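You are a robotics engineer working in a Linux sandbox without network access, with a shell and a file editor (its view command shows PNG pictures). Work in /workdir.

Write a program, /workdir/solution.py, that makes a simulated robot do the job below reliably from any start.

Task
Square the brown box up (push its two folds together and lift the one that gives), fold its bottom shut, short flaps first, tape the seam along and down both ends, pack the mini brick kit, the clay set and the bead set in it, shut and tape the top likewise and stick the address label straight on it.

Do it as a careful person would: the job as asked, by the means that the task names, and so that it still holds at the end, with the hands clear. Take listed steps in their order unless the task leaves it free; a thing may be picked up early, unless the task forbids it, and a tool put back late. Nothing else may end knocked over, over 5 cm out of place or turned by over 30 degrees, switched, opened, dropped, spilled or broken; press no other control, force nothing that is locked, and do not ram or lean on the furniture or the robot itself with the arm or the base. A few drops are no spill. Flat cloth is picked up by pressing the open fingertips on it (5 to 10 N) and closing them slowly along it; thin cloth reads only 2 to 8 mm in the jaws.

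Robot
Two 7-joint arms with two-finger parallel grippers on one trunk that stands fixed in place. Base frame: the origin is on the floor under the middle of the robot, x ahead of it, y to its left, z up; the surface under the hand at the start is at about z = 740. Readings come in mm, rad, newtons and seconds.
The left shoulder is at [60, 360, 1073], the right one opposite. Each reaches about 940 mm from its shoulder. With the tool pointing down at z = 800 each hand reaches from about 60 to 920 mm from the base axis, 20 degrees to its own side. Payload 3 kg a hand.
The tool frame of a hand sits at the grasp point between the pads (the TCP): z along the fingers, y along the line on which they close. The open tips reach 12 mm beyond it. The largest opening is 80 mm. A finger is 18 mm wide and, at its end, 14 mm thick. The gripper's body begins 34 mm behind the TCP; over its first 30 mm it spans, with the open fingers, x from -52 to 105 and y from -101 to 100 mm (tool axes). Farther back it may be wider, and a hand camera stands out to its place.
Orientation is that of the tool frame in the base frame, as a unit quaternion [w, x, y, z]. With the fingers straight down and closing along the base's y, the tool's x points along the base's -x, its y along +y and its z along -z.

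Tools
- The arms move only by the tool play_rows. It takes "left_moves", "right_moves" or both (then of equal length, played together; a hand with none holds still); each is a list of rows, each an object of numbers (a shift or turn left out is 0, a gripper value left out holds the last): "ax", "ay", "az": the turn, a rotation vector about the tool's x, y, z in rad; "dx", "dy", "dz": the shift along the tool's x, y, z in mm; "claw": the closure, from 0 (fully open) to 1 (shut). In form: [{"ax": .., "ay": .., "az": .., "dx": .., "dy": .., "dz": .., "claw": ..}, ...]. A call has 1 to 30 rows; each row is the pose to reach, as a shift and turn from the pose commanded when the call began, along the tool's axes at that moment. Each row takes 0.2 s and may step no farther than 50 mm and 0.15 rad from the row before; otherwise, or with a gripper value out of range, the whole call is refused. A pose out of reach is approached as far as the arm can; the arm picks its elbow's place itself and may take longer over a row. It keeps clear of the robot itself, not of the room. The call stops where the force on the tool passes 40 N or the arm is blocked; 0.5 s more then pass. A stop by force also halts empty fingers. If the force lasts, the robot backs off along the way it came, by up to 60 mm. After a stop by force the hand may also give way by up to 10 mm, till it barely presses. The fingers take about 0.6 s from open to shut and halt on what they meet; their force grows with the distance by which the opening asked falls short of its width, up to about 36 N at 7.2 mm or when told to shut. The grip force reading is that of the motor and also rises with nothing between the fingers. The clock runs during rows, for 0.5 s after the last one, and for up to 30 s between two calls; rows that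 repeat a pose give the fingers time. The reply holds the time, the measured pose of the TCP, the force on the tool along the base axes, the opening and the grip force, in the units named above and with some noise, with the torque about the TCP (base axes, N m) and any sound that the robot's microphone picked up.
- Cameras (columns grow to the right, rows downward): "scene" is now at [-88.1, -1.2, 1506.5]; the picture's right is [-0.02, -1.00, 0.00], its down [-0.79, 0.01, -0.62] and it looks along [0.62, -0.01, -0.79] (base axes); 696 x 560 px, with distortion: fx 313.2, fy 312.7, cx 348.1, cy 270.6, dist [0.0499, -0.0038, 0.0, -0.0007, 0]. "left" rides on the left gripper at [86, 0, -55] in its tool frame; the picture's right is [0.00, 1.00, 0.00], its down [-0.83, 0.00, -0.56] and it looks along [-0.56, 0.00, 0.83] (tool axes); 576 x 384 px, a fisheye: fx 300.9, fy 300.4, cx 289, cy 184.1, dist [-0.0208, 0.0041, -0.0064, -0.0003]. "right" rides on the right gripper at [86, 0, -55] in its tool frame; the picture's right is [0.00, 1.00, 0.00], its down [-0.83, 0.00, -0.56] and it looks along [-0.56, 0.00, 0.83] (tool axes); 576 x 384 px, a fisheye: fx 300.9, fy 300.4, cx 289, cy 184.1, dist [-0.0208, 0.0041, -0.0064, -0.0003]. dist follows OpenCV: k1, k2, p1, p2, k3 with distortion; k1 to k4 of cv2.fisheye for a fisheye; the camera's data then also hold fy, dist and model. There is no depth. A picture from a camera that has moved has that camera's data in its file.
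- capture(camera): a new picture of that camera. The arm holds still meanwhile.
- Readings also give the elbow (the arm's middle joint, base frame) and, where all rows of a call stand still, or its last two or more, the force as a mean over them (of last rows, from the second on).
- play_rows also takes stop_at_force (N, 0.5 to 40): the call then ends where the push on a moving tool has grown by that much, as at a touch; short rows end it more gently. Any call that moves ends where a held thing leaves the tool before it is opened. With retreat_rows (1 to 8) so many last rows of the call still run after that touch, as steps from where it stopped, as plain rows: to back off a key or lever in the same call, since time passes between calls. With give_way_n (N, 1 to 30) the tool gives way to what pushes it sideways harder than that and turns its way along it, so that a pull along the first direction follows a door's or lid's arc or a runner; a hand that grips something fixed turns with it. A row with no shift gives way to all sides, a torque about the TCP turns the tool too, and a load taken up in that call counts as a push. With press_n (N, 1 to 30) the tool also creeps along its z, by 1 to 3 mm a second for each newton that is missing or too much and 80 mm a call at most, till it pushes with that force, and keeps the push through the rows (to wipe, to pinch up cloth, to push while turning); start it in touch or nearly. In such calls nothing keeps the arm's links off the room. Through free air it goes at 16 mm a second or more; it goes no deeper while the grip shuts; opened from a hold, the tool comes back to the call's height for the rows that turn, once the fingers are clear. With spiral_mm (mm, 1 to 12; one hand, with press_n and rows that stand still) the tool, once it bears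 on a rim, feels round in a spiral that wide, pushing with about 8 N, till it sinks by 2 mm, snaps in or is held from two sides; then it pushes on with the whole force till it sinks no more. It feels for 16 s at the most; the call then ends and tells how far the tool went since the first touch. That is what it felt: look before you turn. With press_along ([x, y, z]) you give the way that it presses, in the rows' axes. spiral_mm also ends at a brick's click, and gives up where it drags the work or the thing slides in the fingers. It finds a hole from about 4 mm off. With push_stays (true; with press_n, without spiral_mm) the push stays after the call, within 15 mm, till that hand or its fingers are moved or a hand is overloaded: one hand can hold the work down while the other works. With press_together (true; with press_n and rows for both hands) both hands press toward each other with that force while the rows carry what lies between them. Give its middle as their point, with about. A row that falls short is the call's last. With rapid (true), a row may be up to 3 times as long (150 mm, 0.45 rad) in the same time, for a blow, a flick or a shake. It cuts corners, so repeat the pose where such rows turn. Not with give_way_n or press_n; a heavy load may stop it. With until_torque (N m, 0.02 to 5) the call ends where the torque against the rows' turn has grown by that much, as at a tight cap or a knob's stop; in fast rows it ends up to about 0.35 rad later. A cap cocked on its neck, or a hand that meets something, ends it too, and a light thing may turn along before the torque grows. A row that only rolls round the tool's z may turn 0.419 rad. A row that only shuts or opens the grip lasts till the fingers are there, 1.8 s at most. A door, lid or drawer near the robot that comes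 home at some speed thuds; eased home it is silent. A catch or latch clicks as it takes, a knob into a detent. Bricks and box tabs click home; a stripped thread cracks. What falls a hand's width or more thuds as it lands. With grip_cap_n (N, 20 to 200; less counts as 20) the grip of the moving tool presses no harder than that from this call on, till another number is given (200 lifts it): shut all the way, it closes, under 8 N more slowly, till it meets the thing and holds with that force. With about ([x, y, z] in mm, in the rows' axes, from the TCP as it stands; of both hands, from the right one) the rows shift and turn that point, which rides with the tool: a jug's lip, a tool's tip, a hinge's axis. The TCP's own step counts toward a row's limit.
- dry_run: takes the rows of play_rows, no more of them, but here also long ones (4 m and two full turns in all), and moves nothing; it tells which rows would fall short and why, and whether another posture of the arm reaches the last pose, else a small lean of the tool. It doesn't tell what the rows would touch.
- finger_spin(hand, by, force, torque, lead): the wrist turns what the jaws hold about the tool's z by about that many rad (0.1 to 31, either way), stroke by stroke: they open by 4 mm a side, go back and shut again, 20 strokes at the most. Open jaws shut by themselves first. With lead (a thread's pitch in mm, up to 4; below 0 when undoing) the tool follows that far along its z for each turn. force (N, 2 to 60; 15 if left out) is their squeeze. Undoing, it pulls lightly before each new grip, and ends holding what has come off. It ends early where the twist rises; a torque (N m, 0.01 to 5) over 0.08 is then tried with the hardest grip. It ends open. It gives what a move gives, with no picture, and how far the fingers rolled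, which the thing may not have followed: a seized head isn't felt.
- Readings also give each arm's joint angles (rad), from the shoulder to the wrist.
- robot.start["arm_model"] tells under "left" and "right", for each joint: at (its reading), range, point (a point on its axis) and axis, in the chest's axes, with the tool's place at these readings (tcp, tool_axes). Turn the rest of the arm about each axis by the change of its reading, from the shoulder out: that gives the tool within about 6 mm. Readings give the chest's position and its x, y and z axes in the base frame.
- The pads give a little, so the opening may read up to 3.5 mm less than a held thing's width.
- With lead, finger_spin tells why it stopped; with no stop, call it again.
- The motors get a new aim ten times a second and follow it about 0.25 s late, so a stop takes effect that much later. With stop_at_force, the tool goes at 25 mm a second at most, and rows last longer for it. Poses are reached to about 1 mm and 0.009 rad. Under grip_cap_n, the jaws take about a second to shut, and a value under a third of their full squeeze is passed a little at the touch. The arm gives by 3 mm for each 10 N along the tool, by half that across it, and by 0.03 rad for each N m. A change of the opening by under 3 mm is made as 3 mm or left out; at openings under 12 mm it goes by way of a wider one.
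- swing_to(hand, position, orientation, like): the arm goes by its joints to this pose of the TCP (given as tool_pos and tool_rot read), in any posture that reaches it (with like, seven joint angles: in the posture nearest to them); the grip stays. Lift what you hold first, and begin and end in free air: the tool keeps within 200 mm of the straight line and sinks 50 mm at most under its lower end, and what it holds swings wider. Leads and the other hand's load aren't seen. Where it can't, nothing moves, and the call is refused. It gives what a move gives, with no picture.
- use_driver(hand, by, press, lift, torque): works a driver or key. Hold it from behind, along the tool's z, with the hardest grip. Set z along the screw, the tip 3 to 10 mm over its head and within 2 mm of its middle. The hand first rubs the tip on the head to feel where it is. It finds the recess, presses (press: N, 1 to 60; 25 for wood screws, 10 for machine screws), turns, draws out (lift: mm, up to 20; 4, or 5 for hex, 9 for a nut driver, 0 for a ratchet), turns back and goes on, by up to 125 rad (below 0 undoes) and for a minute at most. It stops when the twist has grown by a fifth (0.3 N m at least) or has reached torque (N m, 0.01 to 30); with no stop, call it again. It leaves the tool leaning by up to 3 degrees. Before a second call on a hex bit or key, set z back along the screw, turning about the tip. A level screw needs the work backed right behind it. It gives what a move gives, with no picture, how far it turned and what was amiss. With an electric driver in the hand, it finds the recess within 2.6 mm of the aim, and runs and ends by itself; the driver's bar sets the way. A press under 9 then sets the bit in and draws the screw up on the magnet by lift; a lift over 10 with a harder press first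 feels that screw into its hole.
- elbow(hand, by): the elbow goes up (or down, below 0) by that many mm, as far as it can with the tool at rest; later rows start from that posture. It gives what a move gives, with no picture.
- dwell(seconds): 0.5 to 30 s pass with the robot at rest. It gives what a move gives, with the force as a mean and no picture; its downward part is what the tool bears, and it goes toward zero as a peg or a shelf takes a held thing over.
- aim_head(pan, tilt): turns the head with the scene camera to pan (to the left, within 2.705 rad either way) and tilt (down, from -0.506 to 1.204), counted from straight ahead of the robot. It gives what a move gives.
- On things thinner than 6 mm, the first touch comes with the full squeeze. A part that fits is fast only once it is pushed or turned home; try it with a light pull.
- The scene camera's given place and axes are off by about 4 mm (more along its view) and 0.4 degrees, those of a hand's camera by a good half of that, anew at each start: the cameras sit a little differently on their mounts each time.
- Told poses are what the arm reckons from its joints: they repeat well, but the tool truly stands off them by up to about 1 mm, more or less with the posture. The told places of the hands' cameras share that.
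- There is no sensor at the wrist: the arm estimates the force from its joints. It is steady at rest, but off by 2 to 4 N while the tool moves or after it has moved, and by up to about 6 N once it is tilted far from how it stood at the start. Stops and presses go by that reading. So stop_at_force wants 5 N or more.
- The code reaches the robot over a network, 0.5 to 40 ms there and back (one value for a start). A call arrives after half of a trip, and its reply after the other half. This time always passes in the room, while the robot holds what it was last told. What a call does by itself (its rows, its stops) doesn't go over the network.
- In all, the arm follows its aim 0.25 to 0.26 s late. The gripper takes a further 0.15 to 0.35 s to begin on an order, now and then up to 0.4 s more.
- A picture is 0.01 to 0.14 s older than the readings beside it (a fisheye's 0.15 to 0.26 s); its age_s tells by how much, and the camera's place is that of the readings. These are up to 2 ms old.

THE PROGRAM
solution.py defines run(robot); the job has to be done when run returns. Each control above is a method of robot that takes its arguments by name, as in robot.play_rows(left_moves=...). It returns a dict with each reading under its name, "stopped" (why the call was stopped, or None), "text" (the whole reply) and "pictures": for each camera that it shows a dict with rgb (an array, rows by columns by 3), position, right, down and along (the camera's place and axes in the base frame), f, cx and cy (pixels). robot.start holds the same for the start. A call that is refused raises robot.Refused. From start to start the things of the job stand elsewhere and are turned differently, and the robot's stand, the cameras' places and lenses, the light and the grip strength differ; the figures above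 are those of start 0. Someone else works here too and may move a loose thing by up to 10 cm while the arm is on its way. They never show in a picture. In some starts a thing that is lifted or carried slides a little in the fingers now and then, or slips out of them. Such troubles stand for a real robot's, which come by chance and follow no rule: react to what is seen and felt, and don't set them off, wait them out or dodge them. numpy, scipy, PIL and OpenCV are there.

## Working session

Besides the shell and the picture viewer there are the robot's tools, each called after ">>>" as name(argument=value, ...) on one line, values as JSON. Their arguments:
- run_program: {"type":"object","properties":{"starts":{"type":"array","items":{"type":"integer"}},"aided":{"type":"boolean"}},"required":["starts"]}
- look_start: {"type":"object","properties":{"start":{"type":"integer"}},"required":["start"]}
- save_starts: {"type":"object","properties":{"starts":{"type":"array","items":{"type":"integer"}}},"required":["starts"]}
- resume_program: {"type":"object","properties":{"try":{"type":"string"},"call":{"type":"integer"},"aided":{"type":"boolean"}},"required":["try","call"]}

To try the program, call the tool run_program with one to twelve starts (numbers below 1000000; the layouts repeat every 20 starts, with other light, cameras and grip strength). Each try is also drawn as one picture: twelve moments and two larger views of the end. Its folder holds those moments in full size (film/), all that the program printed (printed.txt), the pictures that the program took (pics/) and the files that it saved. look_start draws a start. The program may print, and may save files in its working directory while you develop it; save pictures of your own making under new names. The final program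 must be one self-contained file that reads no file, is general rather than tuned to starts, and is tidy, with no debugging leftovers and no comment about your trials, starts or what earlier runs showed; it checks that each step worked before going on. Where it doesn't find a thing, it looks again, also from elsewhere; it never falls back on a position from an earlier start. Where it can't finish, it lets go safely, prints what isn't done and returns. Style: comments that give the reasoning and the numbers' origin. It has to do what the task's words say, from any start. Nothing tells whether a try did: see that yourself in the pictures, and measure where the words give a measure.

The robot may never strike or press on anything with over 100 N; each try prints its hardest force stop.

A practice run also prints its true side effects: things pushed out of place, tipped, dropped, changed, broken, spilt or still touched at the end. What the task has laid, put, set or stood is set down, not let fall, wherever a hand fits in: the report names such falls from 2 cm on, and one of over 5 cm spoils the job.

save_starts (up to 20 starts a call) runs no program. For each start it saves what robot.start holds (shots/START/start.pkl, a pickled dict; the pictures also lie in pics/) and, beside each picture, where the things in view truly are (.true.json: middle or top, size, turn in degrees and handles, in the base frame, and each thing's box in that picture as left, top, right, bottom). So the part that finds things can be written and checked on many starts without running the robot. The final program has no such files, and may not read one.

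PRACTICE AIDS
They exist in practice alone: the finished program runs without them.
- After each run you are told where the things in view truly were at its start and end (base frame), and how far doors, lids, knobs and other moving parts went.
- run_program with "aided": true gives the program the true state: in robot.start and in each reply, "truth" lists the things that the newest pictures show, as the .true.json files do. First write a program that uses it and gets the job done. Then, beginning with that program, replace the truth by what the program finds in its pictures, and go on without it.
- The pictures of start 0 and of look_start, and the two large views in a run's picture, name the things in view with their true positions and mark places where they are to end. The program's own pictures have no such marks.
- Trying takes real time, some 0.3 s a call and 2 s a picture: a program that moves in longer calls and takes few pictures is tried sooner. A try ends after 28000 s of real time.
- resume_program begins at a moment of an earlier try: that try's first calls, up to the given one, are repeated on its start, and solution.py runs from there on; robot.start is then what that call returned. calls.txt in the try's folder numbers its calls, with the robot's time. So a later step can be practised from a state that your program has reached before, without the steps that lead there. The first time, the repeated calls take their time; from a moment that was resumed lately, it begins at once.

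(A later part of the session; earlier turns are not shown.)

>>> run_program(starts=[25,35,42,40,46,50,51,52,54,56,58,79], aided=true)

```text
start 25: the program ran to its end; ended at 867 s after 693 calls; force stops 0; side effects: none; picture: runs/056_start25/film.png
truly, at the start (base frame, mm): brown box middle [586.0, -205.0, 742.0], turned -80.0 degrees; mini brick kit middle [379.0, 90.0, 760.0], turned -93.0 degrees; brown box inside top [542.0, -212.0, 828.0], turned -80.0 degrees; clay set middle [461.0, 76.0, 760.0], turned 92.0 degrees; bead set middle [769.0, 16.0, 757.0], turned 0.0 degrees; address label middle [601.0, 133.0, 815.0], turned -104.0 degrees; label feeder middle [627.0, 127.0, 777.0], turned -104.0 degrees; brown box back bottom flap middle [522.0, -388.0, 752.0], turned to 0.0 degrees (shut 90.0, open 0.0); brown box back wall middle [615.0, -372.0, 752.0], turned to 178.0 degrees (shut 90.0, open 0.0); brown box front bottom flap middle [494.0, -220.0, 742.0], turned to 0.0 degrees (shut 90.0, open 0.0); brown box back top flap middle [707.0, -357.0, 752.0], turned to 0.0 degrees (shut 90.0, open 0.0); brown box left bottom flap middle [492.0, -185.0, 749.0], turned to 0.0 degrees (shut 90.0, open 0.0); brown box left wall middle [581.0, -170.0, 749.0], turned to 2.0 degrees (shut 90.0, open 0.0); red tape gun middle [592.0, -583.0, 769.0], turned 21.0 degrees; brown box front top flap middle [679.0, -189.0, 742.0], turned to 0.0 degrees (shut 90.0, open 0.0); brown box left top flap middle [669.0, -155.0, 749.0], turned to 0.0 degrees (shut 90.0, open 0.0)
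truly, at the end (base frame, mm): brown box middle [524.0, -211.0, 792.0], turned -120.0 degrees; address label middle [411.0, -150.0, 845.0], turned 151.0 degrees; brown box left top flap middle [488.0, -101.0, 839.0], turned to 89.9 degrees (shut 90.0, open 0.0); brown box right top flap middle [407.0, -236.0, 839.0], turned to 89.9 degrees (shut 90.0, open 0.0); brown box left wall middle [509.0, -63.0, 792.0], turned to 88.7 degrees (shut 90.0, open 0.0); brown box back top flap middle [409.0, -149.0, 843.0], turned to 90.2 degrees (shut 90.0, open 0.0); brown box front top flap middle [486.0, -189.0, 843.0], turned to 90.2 degrees (shut 90.0, open 0.0); label feeder middle [627.0, 127.0, 777.0], turned -104.0 degrees; brown box right wall middle [386.0, -274.0, 792.0], turned to 88.7 degrees (shut 90.0, open 0.0); brown box back wall middle [372.0, -127.0, 792.0], turned to 91.3 degrees (shut 90.0, open 0.0); red tape gun middle [588.0, -584.0, 769.0], turned 22.0 degrees
truly, parts that move: brown box back bottom flap turns from 90 (shut) to 0 (open) degrees: 0 at the start, 0 to 90.5 on the way, 90 at the end; brown box back wall turns from 90 (shut) to 0 (open) degrees: 178 at the start, 45.1 to 178 on the way, 91.3 at the end; brown box front bottom flap turns from 90 (shut) to 0 (open) degrees: 0 at the start, 0 to 90.4 on the way, 90 at the end; brown box back top flap turns from 90 (shut) to 0 (open) degrees: 0 at the start, -82.6 to 90.3 on the way, 90.2 at the end; brown box left bottom flap turns from 90 (shut) to 0 (open) degrees: 0 at the start, 0 to 162.7 on the way, 89.7 at the end; brown box left wall turns from 90 (shut) to 0 (open) degrees: 2 at the start, 2 to 134.9 on the way, 88.7 at the end; brown box front top flap turns from 90 (shut) to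 0 (open) degrees: 0 at the start, -81.5 to 90.5 on the way, 90.2 at the end; brown box left top flap turns from 90 (shut) to 0 (open) degrees: 0 at the start, 0 to 121.6 on the way, 89.9 at the end
The box is packed, taped and labelled.

start 35: the program ran to its end; ended at 997 s after 780 calls; force stops 0; side effects: none; picture: runs/056_start35/film.png
truly, at the start (base frame, mm): brown box middle [420.0, -55.0, 742.0], turned -90.0 degrees; mini brick kit middle [308.0, 217.0, 760.0], turned 74.0 degrees; brown box inside top [375.0, -55.0, 828.0], turned -90.0 degrees; clay set middle [408.0, 239.0, 760.0], turned 96.0 degrees; bead set middle [647.0, -61.0, 757.0], turned 80.0 degrees; address label middle [520.0, 220.0, 815.0], turned -90.0 degrees; label feeder middle [546.0, 220.0, 777.0], turned -90.0 degrees; box leaflet middle [819.0, -160.0, 873.0], turned -90.0 degrees; brown box back top flap middle [514.0, -225.0, 752.0], turned to 0.0 degrees (shut 90.0, open 0.0); brown box front top flap middle [514.0, -55.0, 742.0], turned to 0.0 degrees (shut 90.0, open 0.0); brown box left top flap middle [510.0, -20.0, 749.0], turned to 0.0 degrees (shut 90.0, open 0.0); brown box back wall middle [420.0, -225.0, 752.0], turned to 178.0 degrees (shut 90.0, open 0.0); brown box left wall middle [420.0, -20.0, 749.0], turned to 2.0 degrees (shut 90.0, open 0.0)
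truly, at the end (base frame, mm): brown box middle [510.0, -170.0, 792.0], turned -112.0 degrees; address label middle [383.0, -136.0, 845.0], turned 159.0 degrees; brown box left top flap middle [459.0, -68.0, 839.0], turned to 89.9 degrees (shut 90.0, open 0.0); brown box right top flap middle [398.0, -213.0, 839.0], turned to 89.9 degrees (shut 90.0, open 0.0); brown box left wall middle [474.0, -27.0, 792.0], turned to 88.4 degrees (shut 90.0, open 0.0); brown box front top flap middle [470.0, -154.0, 843.0], turned to 90.2 degrees (shut 90.0, open 0.0); brown box back top flap middle [387.0, -126.0, 843.0], turned to 90.2 degrees (shut 90.0, open 0.0); brown box right wall middle [383.0, -253.0, 792.0], turned to 88.4 degrees (shut 90.0, open 0.0); red tape gun middle [427.0, -492.0, 769.0], turned 10.0 degrees; label feeder middle [546.0, 220.0, 777.0], turned -90.0 degrees; brown box back wall middle [347.0, -110.0, 792.0], turned to 91.6 degrees (shut 90.0, open 0.0)
truly, parts that move: brown box back top flap turns from 90 (shut) to 0 (open) degrees: 0 at the start, -82.8 to 90.3 on the way, 90.2 at the end; brown box front top flap turns from 90 (shut) to 0 (open) degrees: 0 at the start, -81.7 to 90.5 on the way, 90.2 at the end; brown box left top flap turns from 90 (shut) to 0 (open) degrees: 0 at the start, 0 to 117.8 on the way, 89.9 at the end; brown box back wall turns from 90 (shut) to 0 (open) degrees: 178 at the start, 45.6 to 178 on the way, 91.6 at the end; brown box left wall turns from 90 (shut) to 0 (open) degrees: 2 at the start, 2 to 134.4 on the way, 88.4 at the end; brown box left bottom flap turns from 90 (shut) to 0 (open) degrees: 0 at the start, 0 to 161.8 on the way, 89.7 at the end; brown box front bottom flap turns from 90 (shut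) to 0 (open) degrees: 0 at the start, 0 to 90.4 on the way, 90.1 at the end; brown box back bottom flap turns from 90 (shut) to 0 (open) degrees: 0 at the start, 0 to 90.5 on the way, 90 at the end
The box is packed, taped and labelled.

start 42: the program ran to its end; ended at 842 s after 674 calls; force stops 0; side effects: none; picture: runs/056_start42/film.png
truly, at the start (base frame, mm): brown box middle [465.0, -77.0, 742.0], turned -67.0 degrees; mini brick kit middle [387.0, 266.0, 760.0], turned -78.0 degrees; brown box inside top [424.0, -94.0, 828.0], turned -67.0 degrees; clay set middle [476.0, 159.0, 760.0], turned 91.0 degrees; bead set middle [718.0, -201.0, 757.0], turned 91.0 degrees; address label middle [573.0, 281.0, 815.0], turned -93.0 degrees; brown box back top flap middle [617.0, -198.0, 752.0], turned to 0.0 degrees (shut 90.0, open 0.0); brown box back wall middle [531.0, -234.0, 752.0], turned to 178.0 degrees (shut 90.0, open 0.0); red tape gun middle [535.0, -435.0, 769.0], turned 13.0 degrees; brown box back bottom flap middle [444.0, -270.0, 752.0], turned to 0.0 degrees (shut 90.0, open 0.0); label feeder middle [598.0, 280.0, 777.0], turned -93.0 degrees; brown box front top flap middle [552.0, -41.0, 742.0], turned to 0.0 degrees (shut 90.0, open 0.0); box leaflet middle [905.0, -122.0, 873.0], turned -78.0 degrees; brown box left top flap middle [534.0, -10.0, 749.0], turned to 0.0 degrees (shut 90.0, open 0.0); brown box left wall middle [451.0, -45.0, 749.0], turned to 2.0 degrees (shut 90.0, open 0.0); brown box front bottom flap middle [379.0, -113.0, 742.0], turned to 0.0 degrees (shut 90.0, open 0.0)
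truly, at the end (base frame, mm): brown box middle [509.0, -177.0, 792.0], turned -112.0 degrees; address label middle [384.0, -135.0, 845.0], turned 158.0 degrees; brown box left top flap middle [457.0, -74.0, 839.0], turned to 89.9 degrees (shut 90.0, open 0.0); brown box right top flap middle [397.0, -220.0, 839.0], turned to 89.9 degrees (shut 90.0, open 0.0); brown box left wall middle [472.0, -34.0, 792.0], turned to 88.5 degrees (shut 90.0, open 0.0); brown box front top flap middle [469.0, -161.0, 843.0], turned to 90.2 degrees (shut 90.0, open 0.0); red tape gun middle [531.0, -435.0, 769.0], turned 14.0 degrees; brown box right wall middle [382.0, -261.0, 792.0], turned to 88.5 degrees (shut 90.0, open 0.0); brown box back top flap middle [386.0, -133.0, 843.0], turned to 90.2 degrees (shut 90.0, open 0.0); label feeder middle [598.0, 280.0, 777.0], turned -93.0 degrees; brown box back wall middle [346.0, -117.0, 792.0], turned to 91.5 degrees (shut 90.0, open 0.0)
truly, parts that move: brown box back top flap turns from 90 (shut) to 0 (open) degrees: 0 at the start, -82.7 to 90.3 on the way, 90.2 at the end; brown box back wall turns from 90 (shut) to 0 (open) degrees: 178 at the start, 45.1 to 178 on the way, 91.5 at the end; brown box back bottom flap turns from 90 (shut) to 0 (open) degrees: 0 at the start, 0 to 90.5 on the way, 90 at the end; brown box front top flap turns from 90 (shut) to 0 (open) degrees: 0 at the start, -80.9 to 90.5 on the way, 90.2 at the end; brown box left top flap turns from 90 (shut) to 0 (open) degrees: 0 at the start, 0 to 120.3 on the way, 89.9 at the end; brown box left wall turns from 90 (shut) to 0 (open) degrees: 2 at the start, 2 to 134.9 on the way, 88.5 at the end; brown box front bottom flap turns from 90 (shut) to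 0 (open) degrees: 0 at the start, 0 to 90.4 on the way, 90 at the end; brown box left bottom flap turns from 90 (shut) to 0 (open) degrees: 0 at the start, 0 to 164.6 on the way, 89.7 at the end
The box is packed, taped and labelled.

start 40: the program ran to its end; ended at 854 s after 670 calls; force stops 0; side effects: none; picture: runs/056_start40/film.png
truly, at the start (base frame, mm): brown box middle [470.0, -155.0, 742.0], turned -90.0 degrees; mini brick kit middle [347.0, 144.0, 760.0], turned 100.0 degrees; brown box inside top [425.0, -155.0, 828.0], turned -90.0 degrees; clay set middle [611.0, 2.0, 760.0], turned -175.0 degrees; bead set middle [677.0, -171.0, 757.0], turned 130.0 degrees; address label middle [570.0, 120.0, 815.0], turned -90.0 degrees; label feeder middle [596.0, 120.0, 777.0], turned -90.0 degrees; brown box back wall middle [470.0, -325.0, 752.0], turned to 178.0 degrees (shut 90.0, open 0.0); brown box back bottom flap middle [376.0, -325.0, 752.0], turned to 0.0 degrees (shut 90.0, open 0.0); brown box back top flap middle [564.0, -325.0, 752.0], turned to 0.0 degrees (shut 90.0, open 0.0); brown box front bottom flap middle [376.0, -155.0, 742.0], turned to 0.0 degrees (shut 90.0, open 0.0); brown box left wall middle [470.0, -120.0, 749.0], turned to 2.0 degrees (shut 90.0, open 0.0); brown box left bottom flap middle [380.0, -120.0, 749.0], turned to 0.0 degrees (shut 90.0, open 0.0); brown box front top flap middle [564.0, -155.0, 742.0], turned to 0.0 degrees (shut 90.0, open 0.0); brown box left top flap middle [560.0, -120.0, 749.0], turned to 0.0 degrees (shut 90.0, open 0.0); red tape gun middle [479.0, -596.0, 769.0], turned 10.0 degrees
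truly, at the end (base frame, mm): brown box middle [513.0, -177.0, 792.0], turned -113.0 degrees; address label middle [396.0, -132.0, 845.0], turned 158.0 degrees; brown box left top flap middle [464.0, -74.0, 839.0], turned to 89.9 degrees (shut 90.0, open 0.0); brown box right top flap middle [400.0, -218.0, 839.0], turned to 89.9 degrees (shut 90.0, open 0.0); brown box left wall middle [479.0, -33.0, 792.0], turned to 88.4 degrees (shut 90.0, open 0.0); brown box front top flap middle [473.0, -161.0, 843.0], turned to 90.2 degrees (shut 90.0, open 0.0); label feeder middle [596.0, 120.0, 777.0], turned -90.0 degrees; brown box back top flap middle [391.0, -131.0, 843.0], turned to 90.2 degrees (shut 90.0, open 0.0); brown box right wall middle [385.0, -258.0, 792.0], turned to 88.4 degrees (shut 90.0, open 0.0); red tape gun middle [482.0, -589.0, 769.0], turned 11.0 degrees; brown box back wall middle [351.0, -114.0, 792.0], turned to 91.6 degrees (shut 90.0, open 0.0)
truly, parts that move: brown box back wall turns from 90 (shut) to 0 (open) degrees: 178 at the start, 45.4 to 178 on the way, 91.6 at the end; brown box back bottom flap turns from 90 (shut) to 0 (open) degrees: 0 at the start, 0 to 90.4 on the way, 90 at the end; brown box back top flap turns from 90 (shut) to 0 (open) degrees: 0 at the start, -82.7 to 90.3 on the way, 90.2 at the end; brown box front bottom flap turns from 90 (shut) to 0 (open) degrees: 0 at the start, 0 to 90.4 on the way, 90 at the end; brown box left wall turns from 90 (shut) to 0 (open) degrees: 2 at the start, 2 to 134.6 on the way, 88.4 at the end; brown box left bottom flap turns from 90 (shut) to 0 (open) degrees: 0 at the start, 0 to 161.8 on the way, 89.7 at the end; brown box front top flap turns from 90 (shut) to 0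 (open) degrees: 0 at the start, -82.2 to 90.4 on the way, 90.2 at the end; brown box left top flap turns from 90 (shut) to 0 (open) degrees: 0 at the start, 0 to 118.3 on the way, 89.9 at the end
The box is packed, taped and labelled.

start 46: the program ran to its end; ended at 351 s after 303 calls; force stops 1, the hardest at 44 N; side effects: none; picture: runs/056_start46/film.png
truly, at the start (base frame, mm): brown box middle [420.0, -155.0, 742.0], turned -90.0 degrees; mini brick kit middle [335.0, 29.0, 760.0], turned -177.0 degrees; brown box inside top [375.0, -155.0, 828.0], turned -90.0 degrees; clay set middle [396.0, 188.0, 760.0], turned 70.0 degrees; bead set middle [653.0, -159.0, 757.0], turned -51.0 degrees; address label middle [520.0, 120.0, 815.0], turned -90.0 degrees; label feeder middle [546.0, 120.0, 777.0], turned -90.0 degrees; box leaflet middle [819.0, -260.0, 873.0], turned -90.0 degrees; brown box back top flap middle [514.0, -325.0, 752.0], turned to 0.0 degrees (shut 90.0, open 0.0); brown box front top flap middle [514.0, -155.0, 742.0], turned to 0.0 degrees (shut 90.0, open 0.0); brown box back wall middle [420.0, -325.0, 752.0], turned to 178.0 degrees (shut 90.0, open 0.0); brown box left top flap middle [510.0, -120.0, 749.0], turned to 0.0 degrees (shut 90.0, open 0.0); brown box left wall middle [420.0, -120.0, 749.0], turned to 2.0 degrees (shut 90.0, open 0.0); brown box back bottom flap middle [326.0, -325.0, 752.0], turned to 0.0 degrees (shut 90.0, open 0.0); red tape gun middle [429.0, -596.0, 769.0], turned 10.0 degrees; brown box front bottom flap middle [326.0, -155.0, 742.0], turned to 0.0 degrees (shut 90.0, open 0.0)
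truly, at the end (base frame, mm): brown box middle [311.0, -233.0, 876.0], turned -134.0 degrees; mini brick kit middle [335.0, 29.0, 760.0], turned -177.0 degrees; brown box inside top [373.0, -293.0, 921.0], turned -134.0 degrees; clay set middle [396.0, 188.0, 760.0], turned 70.0 degrees; bead set middle [653.0, -159.0, 757.0], turned -51.0 degrees; address label middle [520.0, 120.0, 815.0], turned -90.0 degrees; brown box back bottom flap middle [407.0, -335.0, 955.0], turned to 50.6 degrees (shut 90.0, open 0.0); brown box right bottom flap middle [317.0, -353.0, 921.0], turned to 93.4 degrees (shut 90.0, open 0.0); brown box back wall middle [431.0, -359.0, 876.0], turned to 92.3 degrees (shut 90.0, open 0.0); brown box front bottom flap middle [336.0, -257.0, 953.0], turned to 53.3 degrees (shut 90.0, open 0.0); brown box left bottom flap middle [425.0, -238.0, 920.0], turned to 93.8 degrees (shut 90.0, open 0.0); brown box right wall middle [286.0, -383.0, 876.0], turned to 87.7 degrees (shut 90.0, open 0.0); brown box left wall middle [456.0, -209.0, 876.0], turned to 87.7 degrees (shut 90.0, open 0.0); brown box back top flap middle [430.0, -358.0, 783.0], turned to 0.9 degrees (shut 90.0, open 0.0); label feeder middle [546.0, 120.0, 777.0], turned -90.0 degrees; brown box right top flap middle [286.0, -383.0, 787.0], turned to -0.0 degrees (shut 90.0, open 0.0)
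truly, parts that move: brown box back top flap turns from 90 (shut) to 0 (open) degrees: 0 at the start, -0.1 to 6.3 on the way, 0.9 at the end; brown box front top flap turns from 90 (shut) to 0 (open) degrees: 0 at the start, -1 to 0.6 on the way, -0.4 at the end; brown box back wall turns from 90 (shut) to 0 (open) degrees: 178 at the start, 45 to 178 on the way, 92.3 at the end; brown box left top flap turns from 90 (shut) to 0 (open) degrees: 0 at the start, 0 to 0 on the way, 0 at the end; brown box left wall turns from 90 (shut) to 0 (open) degrees: 2 at the start, 2 to 135 on the way, 87.7 at the end; brown box back bottom flap turns from 90 (shut) to 0 (open) degrees: 0 at the start, 0 to 90.5 on the way, 50.6 at the end; brown box front bottom flap turns from 90 (shut) to 0 (open) degrees: 0 at the start, 0 to 90.4 on the way, 53.3 at the end; brown box left bottom flap turns from 90 (shut) to 0 (open) degrees: 0 at the start, 0 to 164.9 on the way, 93.8 at the end
[8 start_tape call 192] Could not shut and tape the bottom: stopped in row 4 (right hand): the force on the tool passed its limit at 44 N (the readings are from after the stop); the commanded pose is now the measured one.
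Could not shut and tape the bottom: the box does not stand as it should.
[6 fold_long_flaps call 292] Could not shut and tape the bottom: the arms find no posture for the next step.
Not done: shut and tape the bottom; put the tape gun back; lay the box down; stand it up; draw it near; open its top wide; pack the brick kit; pack the clay set; pack the bead set; fold the top's short flaps; shut and tape the top; put the tape gun back; stick the label on; press the label on.

start 50: the program ran to its end; ended at 830 s after 648 calls; force stops 0; side effects: none; picture: runs/056_start50/film.png
truly, at the start (base frame, mm): brown box middle [500.0, -139.0, 742.0], turned -76.0 degrees; mini brick kit middle [385.0, 194.0, 760.0], turned -88.0 degrees; brown box inside top [457.0, -150.0, 828.0], turned -76.0 degrees; clay set middle [489.0, 157.0, 760.0], turned -70.0 degrees; bead set middle [743.0, 2.0, 757.0], turned -94.0 degrees; address label middle [628.0, 214.0, 815.0], turned -103.0 degrees; label feeder middle [654.0, 208.0, 777.0], turned -103.0 degrees; brown box back wall middle [542.0, -304.0, 752.0], turned to 178.0 degrees (shut 90.0, open 0.0); brown box left wall middle [492.0, -105.0, 749.0], turned to 2.0 degrees (shut 90.0, open 0.0); brown box back top flap middle [633.0, -281.0, 752.0], turned to 0.0 degrees (shut 90.0, open 0.0); brown box front top flap middle [591.0, -116.0, 742.0], turned to 0.0 degrees (shut 90.0, open 0.0); brown box back bottom flap middle [451.0, -327.0, 752.0], turned to 0.0 degrees (shut 90.0, open 0.0); brown box left top flap middle [579.0, -83.0, 749.0], turned to 0.0 degrees (shut 90.0, open 0.0); brown box front bottom flap middle [409.0, -163.0, 742.0], turned to 0.0 degrees (shut 90.0, open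 0.0); brown box left bottom flap middle [404.0, -128.0, 749.0], turned to 0.0 degrees (shut 90.0, open 0.0); red tape gun middle [527.0, -536.0, 769.0], turned 0.0 degrees
truly, at the end (base frame, mm): brown box middle [508.0, -182.0, 792.0], turned -112.0 degrees; address label middle [384.0, -136.0, 845.0], turned 158.0 degrees; brown box left top flap middle [456.0, -80.0, 839.0], turned to 89.9 degrees (shut 90.0, open 0.0); brown box right top flap middle [396.0, -225.0, 839.0], turned to 89.9 degrees (shut 90.0, open 0.0); brown box left wall middle [471.0, -39.0, 792.0], turned to 88.3 degrees (shut 90.0, open 0.0); brown box front top flap middle [468.0, -166.0, 843.0], turned to 90.2 degrees (shut 90.0, open 0.0); brown box right wall middle [381.0, -266.0, 792.0], turned to 88.3 degrees (shut 90.0, open 0.0); brown box back top flap middle [385.0, -138.0, 843.0], turned to 90.2 degrees (shut 90.0, open 0.0); red tape gun middle [533.0, -530.0, 769.0], turned 1.0 degrees; label feeder middle [654.0, 208.0, 777.0], turned -103.0 degrees; brown box back wall middle [345.0, -123.0, 792.0], turned to 91.7 degrees (shut 90.0, open 0.0)
truly, parts that move: brown box back wall turns from 90 (shut) to 0 (open) degrees: 178 at the start, 45.1 to 178 on the way, 91.7 at the end; brown box left wall turns from 90 (shut) to 0 (open) degrees: 2 at the start, 2 to 134.9 on the way, 88.3 at the end; brown box back top flap turns from 90 (shut) to 0 (open) degrees: 0 at the start, -82.9 to 90.3 on the way, 90.2 at the end; brown box front top flap turns from 90 (shut) to 0 (open) degrees: 0 at the start, -82.8 to 90.5 on the way, 90.2 at the end; brown box back bottom flap turns from 90 (shut) to 0 (open) degrees: 0 at the start, 0 to 90.4 on the way, 90 at the end;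 brown box left top flap turns from 90 (shut) to 0 (open) degrees: 0 at the start, 0 to 122.7 on the way, 89.9 at the end; brown box front bottom flap turns from 90 (shut) to 0 (open) degrees: 0 at the start, 0 to 90.4 on the way, 90 at the end; brown box left bottom flap turns from 90 (shut) to 0 (open) degrees: 0 at the start, 0 to 164.1 on the way, 89.7 at the end
The box is packed, taped and labelled.

start 51: the program ran to its end; ended at 420 s after 381 calls; force stops 0; side effects: none; picture: runs/056_start51/film.png
truly, at the start (base frame, mm): brown box middle [397.0, -53.0, 742.0], turned -83.0 degrees; mini brick kit middle [450.0, 203.0, 760.0], turned -158.0 degrees; brown box inside top [352.0, -59.0, 828.0], turned -83.0 degrees; clay set middle [685.0, -33.0, 760.0], turned -91.0 degrees; bead set middle [675.0, -274.0, 757.0], turned -97.0 degrees; address label middle [659.0, 142.0, 815.0], turned -103.0 degrees; label feeder middle [685.0, 136.0, 777.0], turned -103.0 degrees; brown box back top flap middle [510.0, -211.0, 752.0], turned to 0.0 degrees (shut 90.0, open 0.0); brown box back wall middle [417.0, -222.0, 752.0], turned to 178.0 degrees (shut 90.0, open 0.0); brown box back bottom flap middle [324.0, -233.0, 752.0], turned to 0.0 degrees (shut 90.0, open 0.0); brown box left top flap middle [482.0, -8.0, 749.0], turned to 0.0 degrees (shut 90.0, open 0.0); brown box front top flap middle [490.0, -42.0, 742.0], turned to 0.0 degrees (shut 90.0, open 0.0); brown box left wall middle [393.0, -19.0, 749.0], turned to 2.0 degrees (shut 90.0, open 0.0); red tape gun middle [586.0, -580.0, 769.0], turned 0.0 degrees; brown box front bottom flap middle [304.0, -65.0, 742.0], turned to 0.0 degrees (shut 90.0, open 0.0);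 brown box left bottom flap middle [303.0, -29.0, 749.0], turned to 0.0 degrees (shut 90.0, open 0.0)
truly, at the end (base frame, mm): brown box middle [566.0, -178.0, 792.0], turned -91.0 degrees; mini brick kit middle [450.0, 203.0, 760.0], turned -158.0 degrees; brown box inside top [480.0, -177.0, 748.0], turned -91.0 degrees; clay set middle [685.0, -33.0, 760.0], turned -91.0 degrees; bead set middle [613.0, -201.0, 757.0], turned -96.0 degrees; address label middle [659.0, 142.0, 815.0], turned -103.0 degrees; brown box left top flap middle [481.0, -57.0, 882.0], turned to -0.0 degrees (shut 90.0, open 0.0); brown box right top flap middle [478.0, -301.0, 882.0], turned to -0.0 degrees (shut 90.0, open 0.0); brown box front top flap middle [566.0, -178.0, 886.0], turned to 1.0 degrees (shut 90.0, open 0.0); brown box back top flap middle [394.0, -179.0, 886.0], turned to 1.3 degrees (shut 90.0, open 0.0); brown box left wall middle [481.0, -57.0, 792.0], turned to 88.8 degrees (shut 90.0, open 0.0); red tape gun middle [586.0, -579.0, 769.0], turned 1.0 degrees; label feeder middle [685.0, 136.0, 777.0], turned -103.0 degrees
truly, parts that move: brown box back top flap turns from 90 (shut) to 0 (open) degrees: 0 at the start, 0 to 6.8 on the way, 1.3 at the end; brown box back wall turns from 90 (shut) to 0 (open) degrees: 178 at the start, 45.2 to 178 on the way, 91.2 at the end; brown box back bottom flap turns from 90 (shut) to 0 (open) degrees: 0 at the start, 0 to 90.5 on the way, 90.1 at the end; brown box left top flap turns from 90 (shut) to 0 (open) degrees: 0 at the start, 0 to 0 on the way, -0 at the end; brown box front top flap turns from 90 (shut) to 0 (open) degrees: 0 at the start, -0.6 to 1.5 on the way, 1 at the end; brown box left wall turns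 from 90 (shut) to 0 (open) degrees: 2 at the start, 2 to 134.8 on the way, 88.8 at the end; brown box front bottom flap turns from 90 (shut) to 0 (open) degrees: 0 at the start, 0 to 90.4 on the way, 90.3 at the end; brown box left bottom flap turns from 90 (shut) to 0 (open) degrees: 0 at the start, 0 to 164.4 on the way, 90.4 at the end
[15 bring_near call 318] Could not draw it near: there is no place on the table where the arms can do the next step.
[15 bring_near call 347] Could not draw it near: there is no place on the table where the arms can do the next step.
[15 bring_near call 376] Could not draw it near: there is no place on the table where the arms can do the next step.
Not done: draw it near; open its top wide; pack the brick kit; pack the clay set; pack the bead set; fold the top's short flaps; shut and tape the top; put the tape gun back; stick the label on; press the label on.

start 52: the program ran to its end; ended at 867 s after 700 calls; force stops 0; side effects: none; picture: runs/056_start52/film.png
truly, at the start (base frame, mm): brown box middle [455.0, -199.0, 742.0], turned -100.0 degrees; mini brick kit middle [350.0, 79.0, 760.0], turned 106.0 degrees; brown box inside top [411.0, -191.0, 828.0], turned -100.0 degrees; clay set middle [458.0, 157.0, 760.0], turned 82.0 degrees; bead set middle [663.0, -345.0, 757.0], turned 149.0 degrees; address label middle [640.0, 80.0, 815.0], turned -66.0 degrees; label feeder middle [664.0, 91.0, 777.0], turned -66.0 degrees; brown box back top flap middle [517.0, -383.0, 752.0], turned to 0.0 degrees (shut 90.0, open 0.0); brown box front top flap middle [547.0, -216.0, 742.0], turned to 0.0 degrees (shut 90.0, open 0.0); brown box left top flap middle [550.0, -181.0, 749.0], turned to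 0.0 degrees (shut 90.0, open 0.0); brown box back wall middle [424.0, -366.0, 752.0], turned to 178.0 degrees (shut 90.0, open 0.0); brown box left wall middle [461.0, -164.0, 749.0], turned to 2.0 degrees (shut 90.0, open 0.0); brown box back bottom flap middle [332.0, -349.0, 752.0], turned to 0.0 degrees (shut 90.0, open 0.0); box leaflet middle [881.0, -324.0, 873.0], turned -88.0 degrees; brown box front bottom flap middle [363.0, -182.0, 742.0], turned to 0.0 degrees (shut 90.0, open 0.0); brown box left bottom flap middle [373.0, -148.0, 749.0], turned to 0.0 degrees (shut 90.0, open 0.0)
truly, at the end (base frame, mm): brown box middle [508.0, -184.0, 792.0], turned -111.0 degrees; address label middle [384.0, -137.0, 845.0], turned 158.0 degrees; brown box left top flap middle [455.0, -82.0, 839.0], turned to 89.9 degrees (shut 90.0, open 0.0); brown box right top flap middle [397.0, -228.0, 839.0], turned to 89.9 degrees (shut 90.0, open 0.0); brown box front top flap middle [468.0, -169.0, 843.0], turned to 90.2 degrees (shut 90.0, open 0.0); brown box left wall middle [469.0, -41.0, 792.0], turned to 88.5 degrees (shut 90.0, open 0.0); brown box right wall middle [383.0, -269.0, 792.0], turned to 88.5 degrees (shut 90.0, open 0.0); brown box back top flap middle [385.0, -142.0, 843.0], turned to 90.2 degrees (shut 90.0, open 0.0); label feeder middle [664.0, 91.0, 777.0], turned -66.0 degrees; red tape gun middle [502.0, -621.0, 769.0], turned 33.0 degrees; brown box back wall middle [344.0, -126.0, 792.0], turned to 91.5 degrees (shut 90.0, open 0.0)
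truly, parts that move: brown box back top flap turns from 90 (shut) to 0 (open) degrees: 0 at the start, -82.4 to 90.3 on the way, 90.2 at the end; brown box front top flap turns from 90 (shut) to 0 (open) degrees: 0 at the start, -81.8 to 90.5 on the way, 90.2 at the end; brown box left top flap turns from 90 (shut) to 0 (open) degrees: 0 at the start, 0 to 120.5 on the way, 89.9 at the end; brown box back wall turns from 90 (shut) to 0 (open) degrees: 178 at the start, 45.2 to 178 on the way, 91.5 at the end; brown box left wall turns from 90 (shut) to 0 (open) degrees: 2 at the start, 2 to 134.8 on the way, 88.5 at the end; brown box back bottom flap turns from 90 (shut) to 0 (open) degrees: 0 at the start, 0 to 90.5 on the way, 90 at the end; brown box front bottom flap turns from 90 (shut) to 0 (open) degrees: 0 at the start, 0 to 90.4 on the way, 90 at the end; brown box left bottom flap turns from 90 (shut) to 0 (open) degrees: 0 at the start, 0 to 161.8 on the way, 89.7 at the end
[18 pack_set call 406] Could not pack the clay set: the clay set is not seen in the box.
The box is packed, taped and labelled.

start 54: the program ran to its end; ended at 387 s after 321 calls; force stops 0; side effects: none; picture: runs/056_start54/film.png
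truly, at the start (base frame, mm): brown box middle [549.0, -15.0, 742.0], turned -64.0 degrees; mini brick kit middle [418.0, 356.0, 760.0], turned -161.0 degrees; brown box inside top [509.0, -35.0, 828.0], turned -64.0 degrees; clay set middle [454.0, 195.0, 760.0], turned -158.0 degrees; bead set middle [729.0, 137.0, 757.0], turned -4.0 degrees; address label middle [692.0, 251.0, 815.0], turned -87.0 degrees; brown box left bottom flap middle [453.0, -23.0, 749.0], turned to 0.0 degrees (shut 90.0, open 0.0); label feeder middle [717.0, 252.0, 777.0], turned -87.0 degrees; brown box front bottom flap middle [465.0, -56.0, 742.0], turned to 0.0 degrees (shut 90.0, open 0.0); brown box left wall middle [534.0, 16.0, 749.0], turned to 2.0 degrees (shut 90.0, open 0.0); brown box back bottom flap middle [540.0, -209.0, 752.0], turned to 0.0 degrees (shut 90.0, open 0.0); brown box left top flap middle [615.0, 56.0, 749.0], turned to 0.0 degrees (shut 90.0, open 0.0); brown box back wall middle [624.0, -168.0, 752.0], turned to 178.0 degrees (shut 90.0, open 0.0); brown box front top flap middle [633.0, 26.0, 742.0], turned to 0.0 degrees (shut 90.0, open 0.0); folded yellow t-shirt middle [601.0, 766.0, 790.0], turned -90.0 degrees; folded yellow t-shirt middle [600.0, 761.0, 770.0], turned -89.0 degrees
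truly, at the end (base frame, mm): mini brick kit middle [418.0, 356.0, 760.0], turned -161.0 degrees; brown box inside top [437.0, -157.0, 828.0], turned -89.0 degrees; clay set middle [454.0, 195.0, 760.0], turned -158.0 degrees; bead set middle [729.0, 137.0, 757.0], turned -4.0 degrees; address label middle [692.0, 251.0, 815.0], turned -87.0 degrees; brown box left wall middle [480.0, -37.0, 829.0], turned to 88.3 degrees (shut 90.0, open 0.0); brown box right wall middle [483.0, -281.0, 829.0], turned to 88.3 degrees (shut 90.0, open 0.0); brown box back wall middle [481.0, -161.0, 915.0], turned to 91.7 degrees (shut 90.0, open 0.0); brown box right top flap middle [573.0, -280.0, 828.0], turned to -0.0 degrees (shut 90.0, open 0.0); brown box left top flap middle [570.0, -36.0, 829.0], turned to -0.0 degrees (shut 90.0, open 0.0); brown box back top flap middle [575.0, -160.0, 914.0], turned to 1.3 degrees (shut 90.0, open 0.0); brown box right bottom flap middle [438.0, -238.0, 830.0], turned to 92.6 degrees (shut 90.0, open 0.0); brown box left bottom flap middle [435.0, -81.0, 827.0], turned to 91.5 degrees (shut 90.0, open 0.0); brown box back bottom flap middle [431.0, -162.0, 872.0], turned to 90.1 degrees (shut 90.0, open 0.0); red tape gun middle [592.0, -439.0, 769.0], turned 20.0 degrees
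truly, parts that move: brown box left bottom flap turns from 90 (shut) to 0 (open) degrees: 0 at the start, 0 to 163.6 on the way, 91.5 at the end; brown box front bottom flap turns from 90 (shut) to 0 (open) degrees: 0 at the start, 0 to 90.4 on the way, 90.3 at the end; brown box left wall turns from 90 (shut) to 0 (open) degrees: 2 at the start, 2 to 134.5 on the way, 88.3 at the end; brown box back bottom flap turns from 90 (shut) to 0 (open) degrees: 0 at the start, 0 to 90.5 on the way, 90.1 at the end; brown box left top flap turns from 90 (shut) to 0 (open) degrees: 0 at the start, 0 to 0 on the way, -0 at the end; brown box back wall turns from 90 (shut) to 0 (open) degrees: 178 at the start, 45.5 to 178 on the way, 91.7 at the end; brown box front top flap turns from 90 (shut) to 0 (open) degrees: 0 at the start, -1.1 to 1.1 on the way, 1 at the end; brown box back top flap turns from 90 (shut) to 0 (open) degrees: 0 at the start, 0 to 6.7 on the way, 1.3 at the end
[14 stand_up call 267] Could not stand it up: there is no place on the table where the arms can do the next step.
[14 stand_up call 286] Could not stand it up: there is no place on the table where the arms can do the next step.
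[14 stand_up call 317] Could not stand it up: there is no place on the table where the arms can do the next step.
Not done: stand it up; draw it near; open its top wide; pack the brick kit; pack the clay set; pack the bead set; fold the top's short flaps; shut and tape the top; put the tape gun back; stick the label on; press the label on.

start 56: the program ran to its end; ended at 876 s after 718 calls; force stops 0; side effects: none; picture: runs/056_start56/film.png
truly, at the start (base frame, mm): brown box middle [452.0, -43.0, 742.0], turned -96.0 degrees; mini brick kit middle [445.0, 237.0, 760.0], turned 88.0 degrees; brown box inside top [407.0, -38.0, 828.0], turned -96.0 degrees; clay set middle [548.0, 193.0, 760.0], turned 78.0 degrees; bead set middle [655.0, -251.0, 757.0], turned 125.0 degrees; address label middle [670.0, 152.0, 815.0], turned -70.0 degrees; brown box back top flap middle [527.0, -221.0, 752.0], turned to 0.0 degrees (shut 90.0, open 0.0); label feeder middle [694.0, 161.0, 777.0], turned -70.0 degrees; brown box back wall middle [434.0, -212.0, 752.0], turned to 178.0 degrees (shut 90.0, open 0.0); red tape gun middle [542.0, -513.0, 769.0], turned 18.0 degrees; brown box front top flap middle [545.0, -53.0, 742.0], turned to 0.0 degrees (shut 90.0, open 0.0); brown box back bottom flap middle [341.0, -202.0, 752.0], turned to 0.0 degrees (shut 90.0, open 0.0); brown box left top flap middle [545.0, -17.0, 749.0], turned to 0.0 degrees (shut 90.0, open 0.0); box leaflet middle [901.0, -115.0, 873.0], turned -94.0 degrees; brown box left wall middle [456.0, -8.0, 749.0], turned to 2.0 degrees (shut 90.0, open 0.0)
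truly, at the end (base frame, mm): brown box middle [511.0, -175.0, 792.0], turned -112.0 degrees; address label middle [382.0, -131.0, 845.0], turned 158.0 degrees; brown box left top flap middle [460.0, -72.0, 839.0], turned to 89.9 degrees (shut 90.0, open 0.0); brown box right top flap middle [399.0, -217.0, 839.0], turned to 89.9 degrees (shut 90.0, open 0.0); brown box left wall middle [474.0, -32.0, 792.0], turned to 88.1 degrees (shut 90.0, open 0.0); brown box front top flap middle [471.0, -158.0, 843.0], turned to 90.2 degrees (shut 90.0, open 0.0); brown box right wall middle [384.0, -258.0, 792.0], turned to 88.1 degrees (shut 90.0, open 0.0); brown box back top flap middle [388.0, -131.0, 843.0], turned to 90.2 degrees (shut 90.0, open 0.0); red tape gun middle [540.0, -514.0, 769.0], turned 18.0 degrees; brown box back wall middle [347.0, -115.0, 792.0], turned to 91.9 degrees (shut 90.0, open 0.0); label feeder middle [694.0, 161.0, 777.0], turned -70.0 degrees
truly, parts that move: brown box back top flap turns from 90 (shut) to 0 (open) degrees: 0 at the start, -82.7 to 90.3 on the way, 90.2 at the end; brown box back wall turns from 90 (shut) to 0 (open) degrees: 178 at the start, 45.3 to 178 on the way, 91.9 at the end; brown box front top flap turns from 90 (shut) to 0 (open) degrees: 0 at the start, -81.7 to 90.4 on the way, 90.2 at the end; brown box back bottom flap turns from 90 (shut) to 0 (open) degrees: 0 at the start, 0 to 90.4 on the way, 90 at the end; brown box left top flap turns from 90 (shut) to 0 (open) degrees: 0 at the start, -0.1 to 120 on the way, 89.9 at the end; brown box left wall turns from 90 (shut) to 0 (open) degrees: 2 at the start, 2 to 134.7 on the way, 88.1 at the end; brown box left bottom flap turns from 90 (shut) to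 0 (open) degrees: 0 at the start, 0 to 163.5 on the way, 89.7 at the end; brown box front bottom flap turns from 90 (shut) to 0 (open) degrees: 0 at the start, 0 to 90.4 on the way, 90 at the end
[19 pack_set call 459] Could not pack the bead set: the bead set is not seen in the box.
The box is packed, taped and labelled.

start 58: the program ran to its end; ended at 975 s after 757 calls; force stops 0; side effects: none; picture: runs/056_start58/film.png
truly, at the start (base frame, mm): brown box middle [394.0, -231.0, 742.0], turned -86.0 degrees; mini brick kit middle [315.0, 156.0, 760.0], turned -86.0 degrees; brown box inside top [349.0, -234.0, 828.0], turned -86.0 degrees; clay set middle [414.0, 227.0, 760.0], turned 109.0 degrees; bead set middle [642.0, -90.0, 757.0], turned 178.0 degrees; address label middle [437.0, 12.0, 815.0], turned -104.0 degrees; brown box back top flap middle [499.0, -394.0, 752.0], turned to 0.0 degrees (shut 90.0, open 0.0); label feeder middle [463.0, 6.0, 777.0], turned -104.0 degrees; brown box back wall middle [405.0, -400.0, 752.0], turned to 178.0 degrees (shut 90.0, open 0.0); brown box front top flap middle [487.0, -224.0, 742.0], turned to 0.0 degrees (shut 90.0, open 0.0); brown box left top flap middle [481.0, -190.0, 749.0], turned to 0.0 degrees (shut 90.0, open 0.0); brown box left wall middle [391.0, -196.0, 749.0], turned to 2.0 degrees (shut 90.0, open 0.0); red tape gun middle [463.0, -612.0, 769.0], turned 25.0 degrees; brown box back bottom flap middle [312.0, -406.0, 752.0], turned to 0.0 degrees (shut 90.0, open 0.0); brown box front bottom flap middle [300.0, -237.0, 742.0], turned to 0.0 degrees (shut 90.0, open 0.0); brown box left bottom flap middle [302.0, -202.0, 749.0], turned to 0.0 degrees (shut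 90.0, open 0.0)
truly, at the end (base frame, mm): brown box middle [550.0, -248.0, 792.0], turned -117.0 degrees; address label middle [434.0, -194.0, 845.0], turned 155.0 degrees; brown box left top flap middle [507.0, -141.0, 839.0], turned to 89.9 degrees (shut 90.0, open 0.0); brown box right top flap middle [435.0, -281.0, 839.0], turned to 89.9 degrees (shut 90.0, open 0.0); label feeder middle [463.0, 6.0, 777.0], turned -104.0 degrees; brown box left wall middle [526.0, -102.0, 792.0], turned to 88.7 degrees (shut 90.0, open 0.0); brown box front top flap middle [511.0, -229.0, 843.0], turned to 90.1 degrees (shut 90.0, open 0.0); brown box back top flap middle [431.0, -193.0, 843.0], turned to 90.2 degrees (shut 90.0, open 0.0); brown box right wall middle [417.0, -320.0, 792.0], turned to 88.7 degrees (shut 90.0, open 0.0); red tape gun middle [466.0, -603.0, 769.0], turned 37.0 degrees; brown box back wall middle [393.0, -174.0, 792.0], turned to 91.3 degrees (shut 90.0, open 0.0)
truly, parts that move: brown box back top flap turns from 90 (shut) to 0 (open) degrees: 0 at the start, -82.8 to 90.3 on the way, 90.2 at the end; brown box back wall turns from 90 (shut) to 0 (open) degrees: 178 at the start, 45.3 to 178 on the way, 91.3 at the end; brown box front top flap turns from 90 (shut) to 0 (open) degrees: 0 at the start, -81.1 to 90.5 on the way, 90.1 at the end; brown box left top flap turns from 90 (shut) to 0 (open) degrees: 0 at the start, 0 to 122.2 on the way, 89.9 at the end; brown box left wall turns from 90 (shut) to 0 (open) degrees: 2 at the start, 2 to 134.7 on the way, 88.7 at the end; brown box back bottom flap turns from 90 (shut) to 0 (open) degrees: 0 at the start, 0 to 90.4 on the way, 90 at the end; brown box front bottom flap turns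 from 90 (shut) to 0 (open) degrees: 0 at the start, 0 to 90.5 on the way, 90 at the end; brown box left bottom flap turns from 90 (shut) to 0 (open) degrees: 0 at the start, 0 to 165.3 on the way, 89.8 at the end
[22 fetch_gun call 537] Could not shut and tape the top: stopped in row 5 (right hand): the held thing left the tool; the commanded pose is now the measured one.
The box is packed, taped and labelled.

start 79: the program ran to its end; ended at 957 s after 756 calls; force stops 0; side effects: none; picture: runs/056_start79/film.png
truly, at the start (base frame, mm): brown box middle [529.0, -124.0, 742.0], turned -110.0 degrees; mini brick kit middle [379.0, 134.0, 760.0], turned -94.0 degrees; brown box inside top [487.0, -108.0, 828.0], turned -110.0 degrees; clay set middle [510.0, 141.0, 760.0], turned -116.0 degrees; bead set middle [772.0, -132.0, 757.0], turned 101.0 degrees; address label middle [702.0, 155.0, 815.0], turned -91.0 degrees; label feeder middle [728.0, 155.0, 777.0], turned -91.0 degrees; brown box back wall middle [469.0, -283.0, 752.0], turned to 178.0 degrees (shut 90.0, open 0.0); brown box back bottom flap middle [382.0, -250.0, 752.0], turned to 0.0 degrees (shut 90.0, open 0.0); brown box left wall middle [541.0, -91.0, 749.0], turned to 2.0 degrees (shut 90.0, open 0.0); brown box front bottom flap middle [441.0, -91.0, 742.0], turned to 0.0 degrees (shut 90.0, open 0.0); brown box back top flap middle [557.0, -316.0, 752.0], turned to 0.0 degrees (shut 90.0, open 0.0); brown box left bottom flap middle [457.0, -60.0, 749.0], turned to 0.0 degrees (shut 90.0, open 0.0); brown box front top flap middle [617.0, -157.0, 742.0], turned to 0.0 degrees (shut 90.0, open 0.0); brown box left top flap middle [625.0, -123.0, 749.0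], turned to 0.0 degrees (shut 90.0, open 0.0)
truly, at the end (base frame, mm): brown box middle [511.0, -180.0, 792.0], turned -112.0 degrees; address label middle [394.0, -138.0, 845.0], turned 158.0 degrees; brown box left top flap middle [460.0, -77.0, 839.0], turned to 89.9 degrees (shut 90.0, open 0.0); brown box right top flap middle [400.0, -223.0, 839.0], turned to 89.9 degrees (shut 90.0, open 0.0); brown box left wall middle [474.0, -37.0, 792.0], turned to 88.7 degrees (shut 90.0, open 0.0); brown box front top flap middle [471.0, -164.0, 843.0], turned to 90.2 degrees (shut 90.0, open 0.0); brown box right wall middle [385.0, -263.0, 792.0], turned to 88.7 degrees (shut 90.0, open 0.0); brown box back top flap middle [389.0, -136.0, 843.0], turned to 90.2 degrees (shut 90.0, open 0.0); red tape gun middle [583.0, -540.0, 769.0], turned 16.0 degrees; brown box back wall middle [348.0, -120.0, 792.0], turned to 91.3 degrees (shut 90.0, open 0.0); label feeder middle [728.0, 155.0, 777.0], turned -91.0 degrees
truly, parts that move: brown box back wall turns from 90 (shut) to 0 (open) degrees: 178 at the start, 45.1 to 178 on the way, 91.3 at the end; brown box back bottom flap turns from 90 (shut) to 0 (open) degrees: 0 at the start, 0 to 90.4 on the way, 90 at the end; brown box left wall turns from 90 (shut) to 0 (open) degrees: 2 at the start, 2 to 134.9 on the way, 88.7 at the end; brown box front bottom flap turns from 90 (shut) to 0 (open) degrees: 0 at the start, 0 to 90.5 on the way, 90 at the end; brown box back top flap turns from 90 (shut) to 0 (open) degrees: 0 at the start, -82.9 to 90.3 on the way, 90.2 at the end; brown box left bottom flap turns from 90 (shut) to 0 (open) degrees: 0 at the start, 0 to 164.5 on the way, 89.8 at the end; brown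 box front top flap turns from 90 (shut) to 0 (open) degrees: 0 at the start, -81.2 to 90.5 on the way, 90.2 at the end; brown box left top flap turns from 90 (shut) to 0 (open) degrees: 0 at the start, -0.1 to 122.1 on the way, 89.9 at the end
[22 fetch_gun call 504] Could not shut and tape the top: stopped in row 9 (right hand): the held thing left the tool; the commanded pose is now the measured one.
The box is packed, taped and labelled.
```

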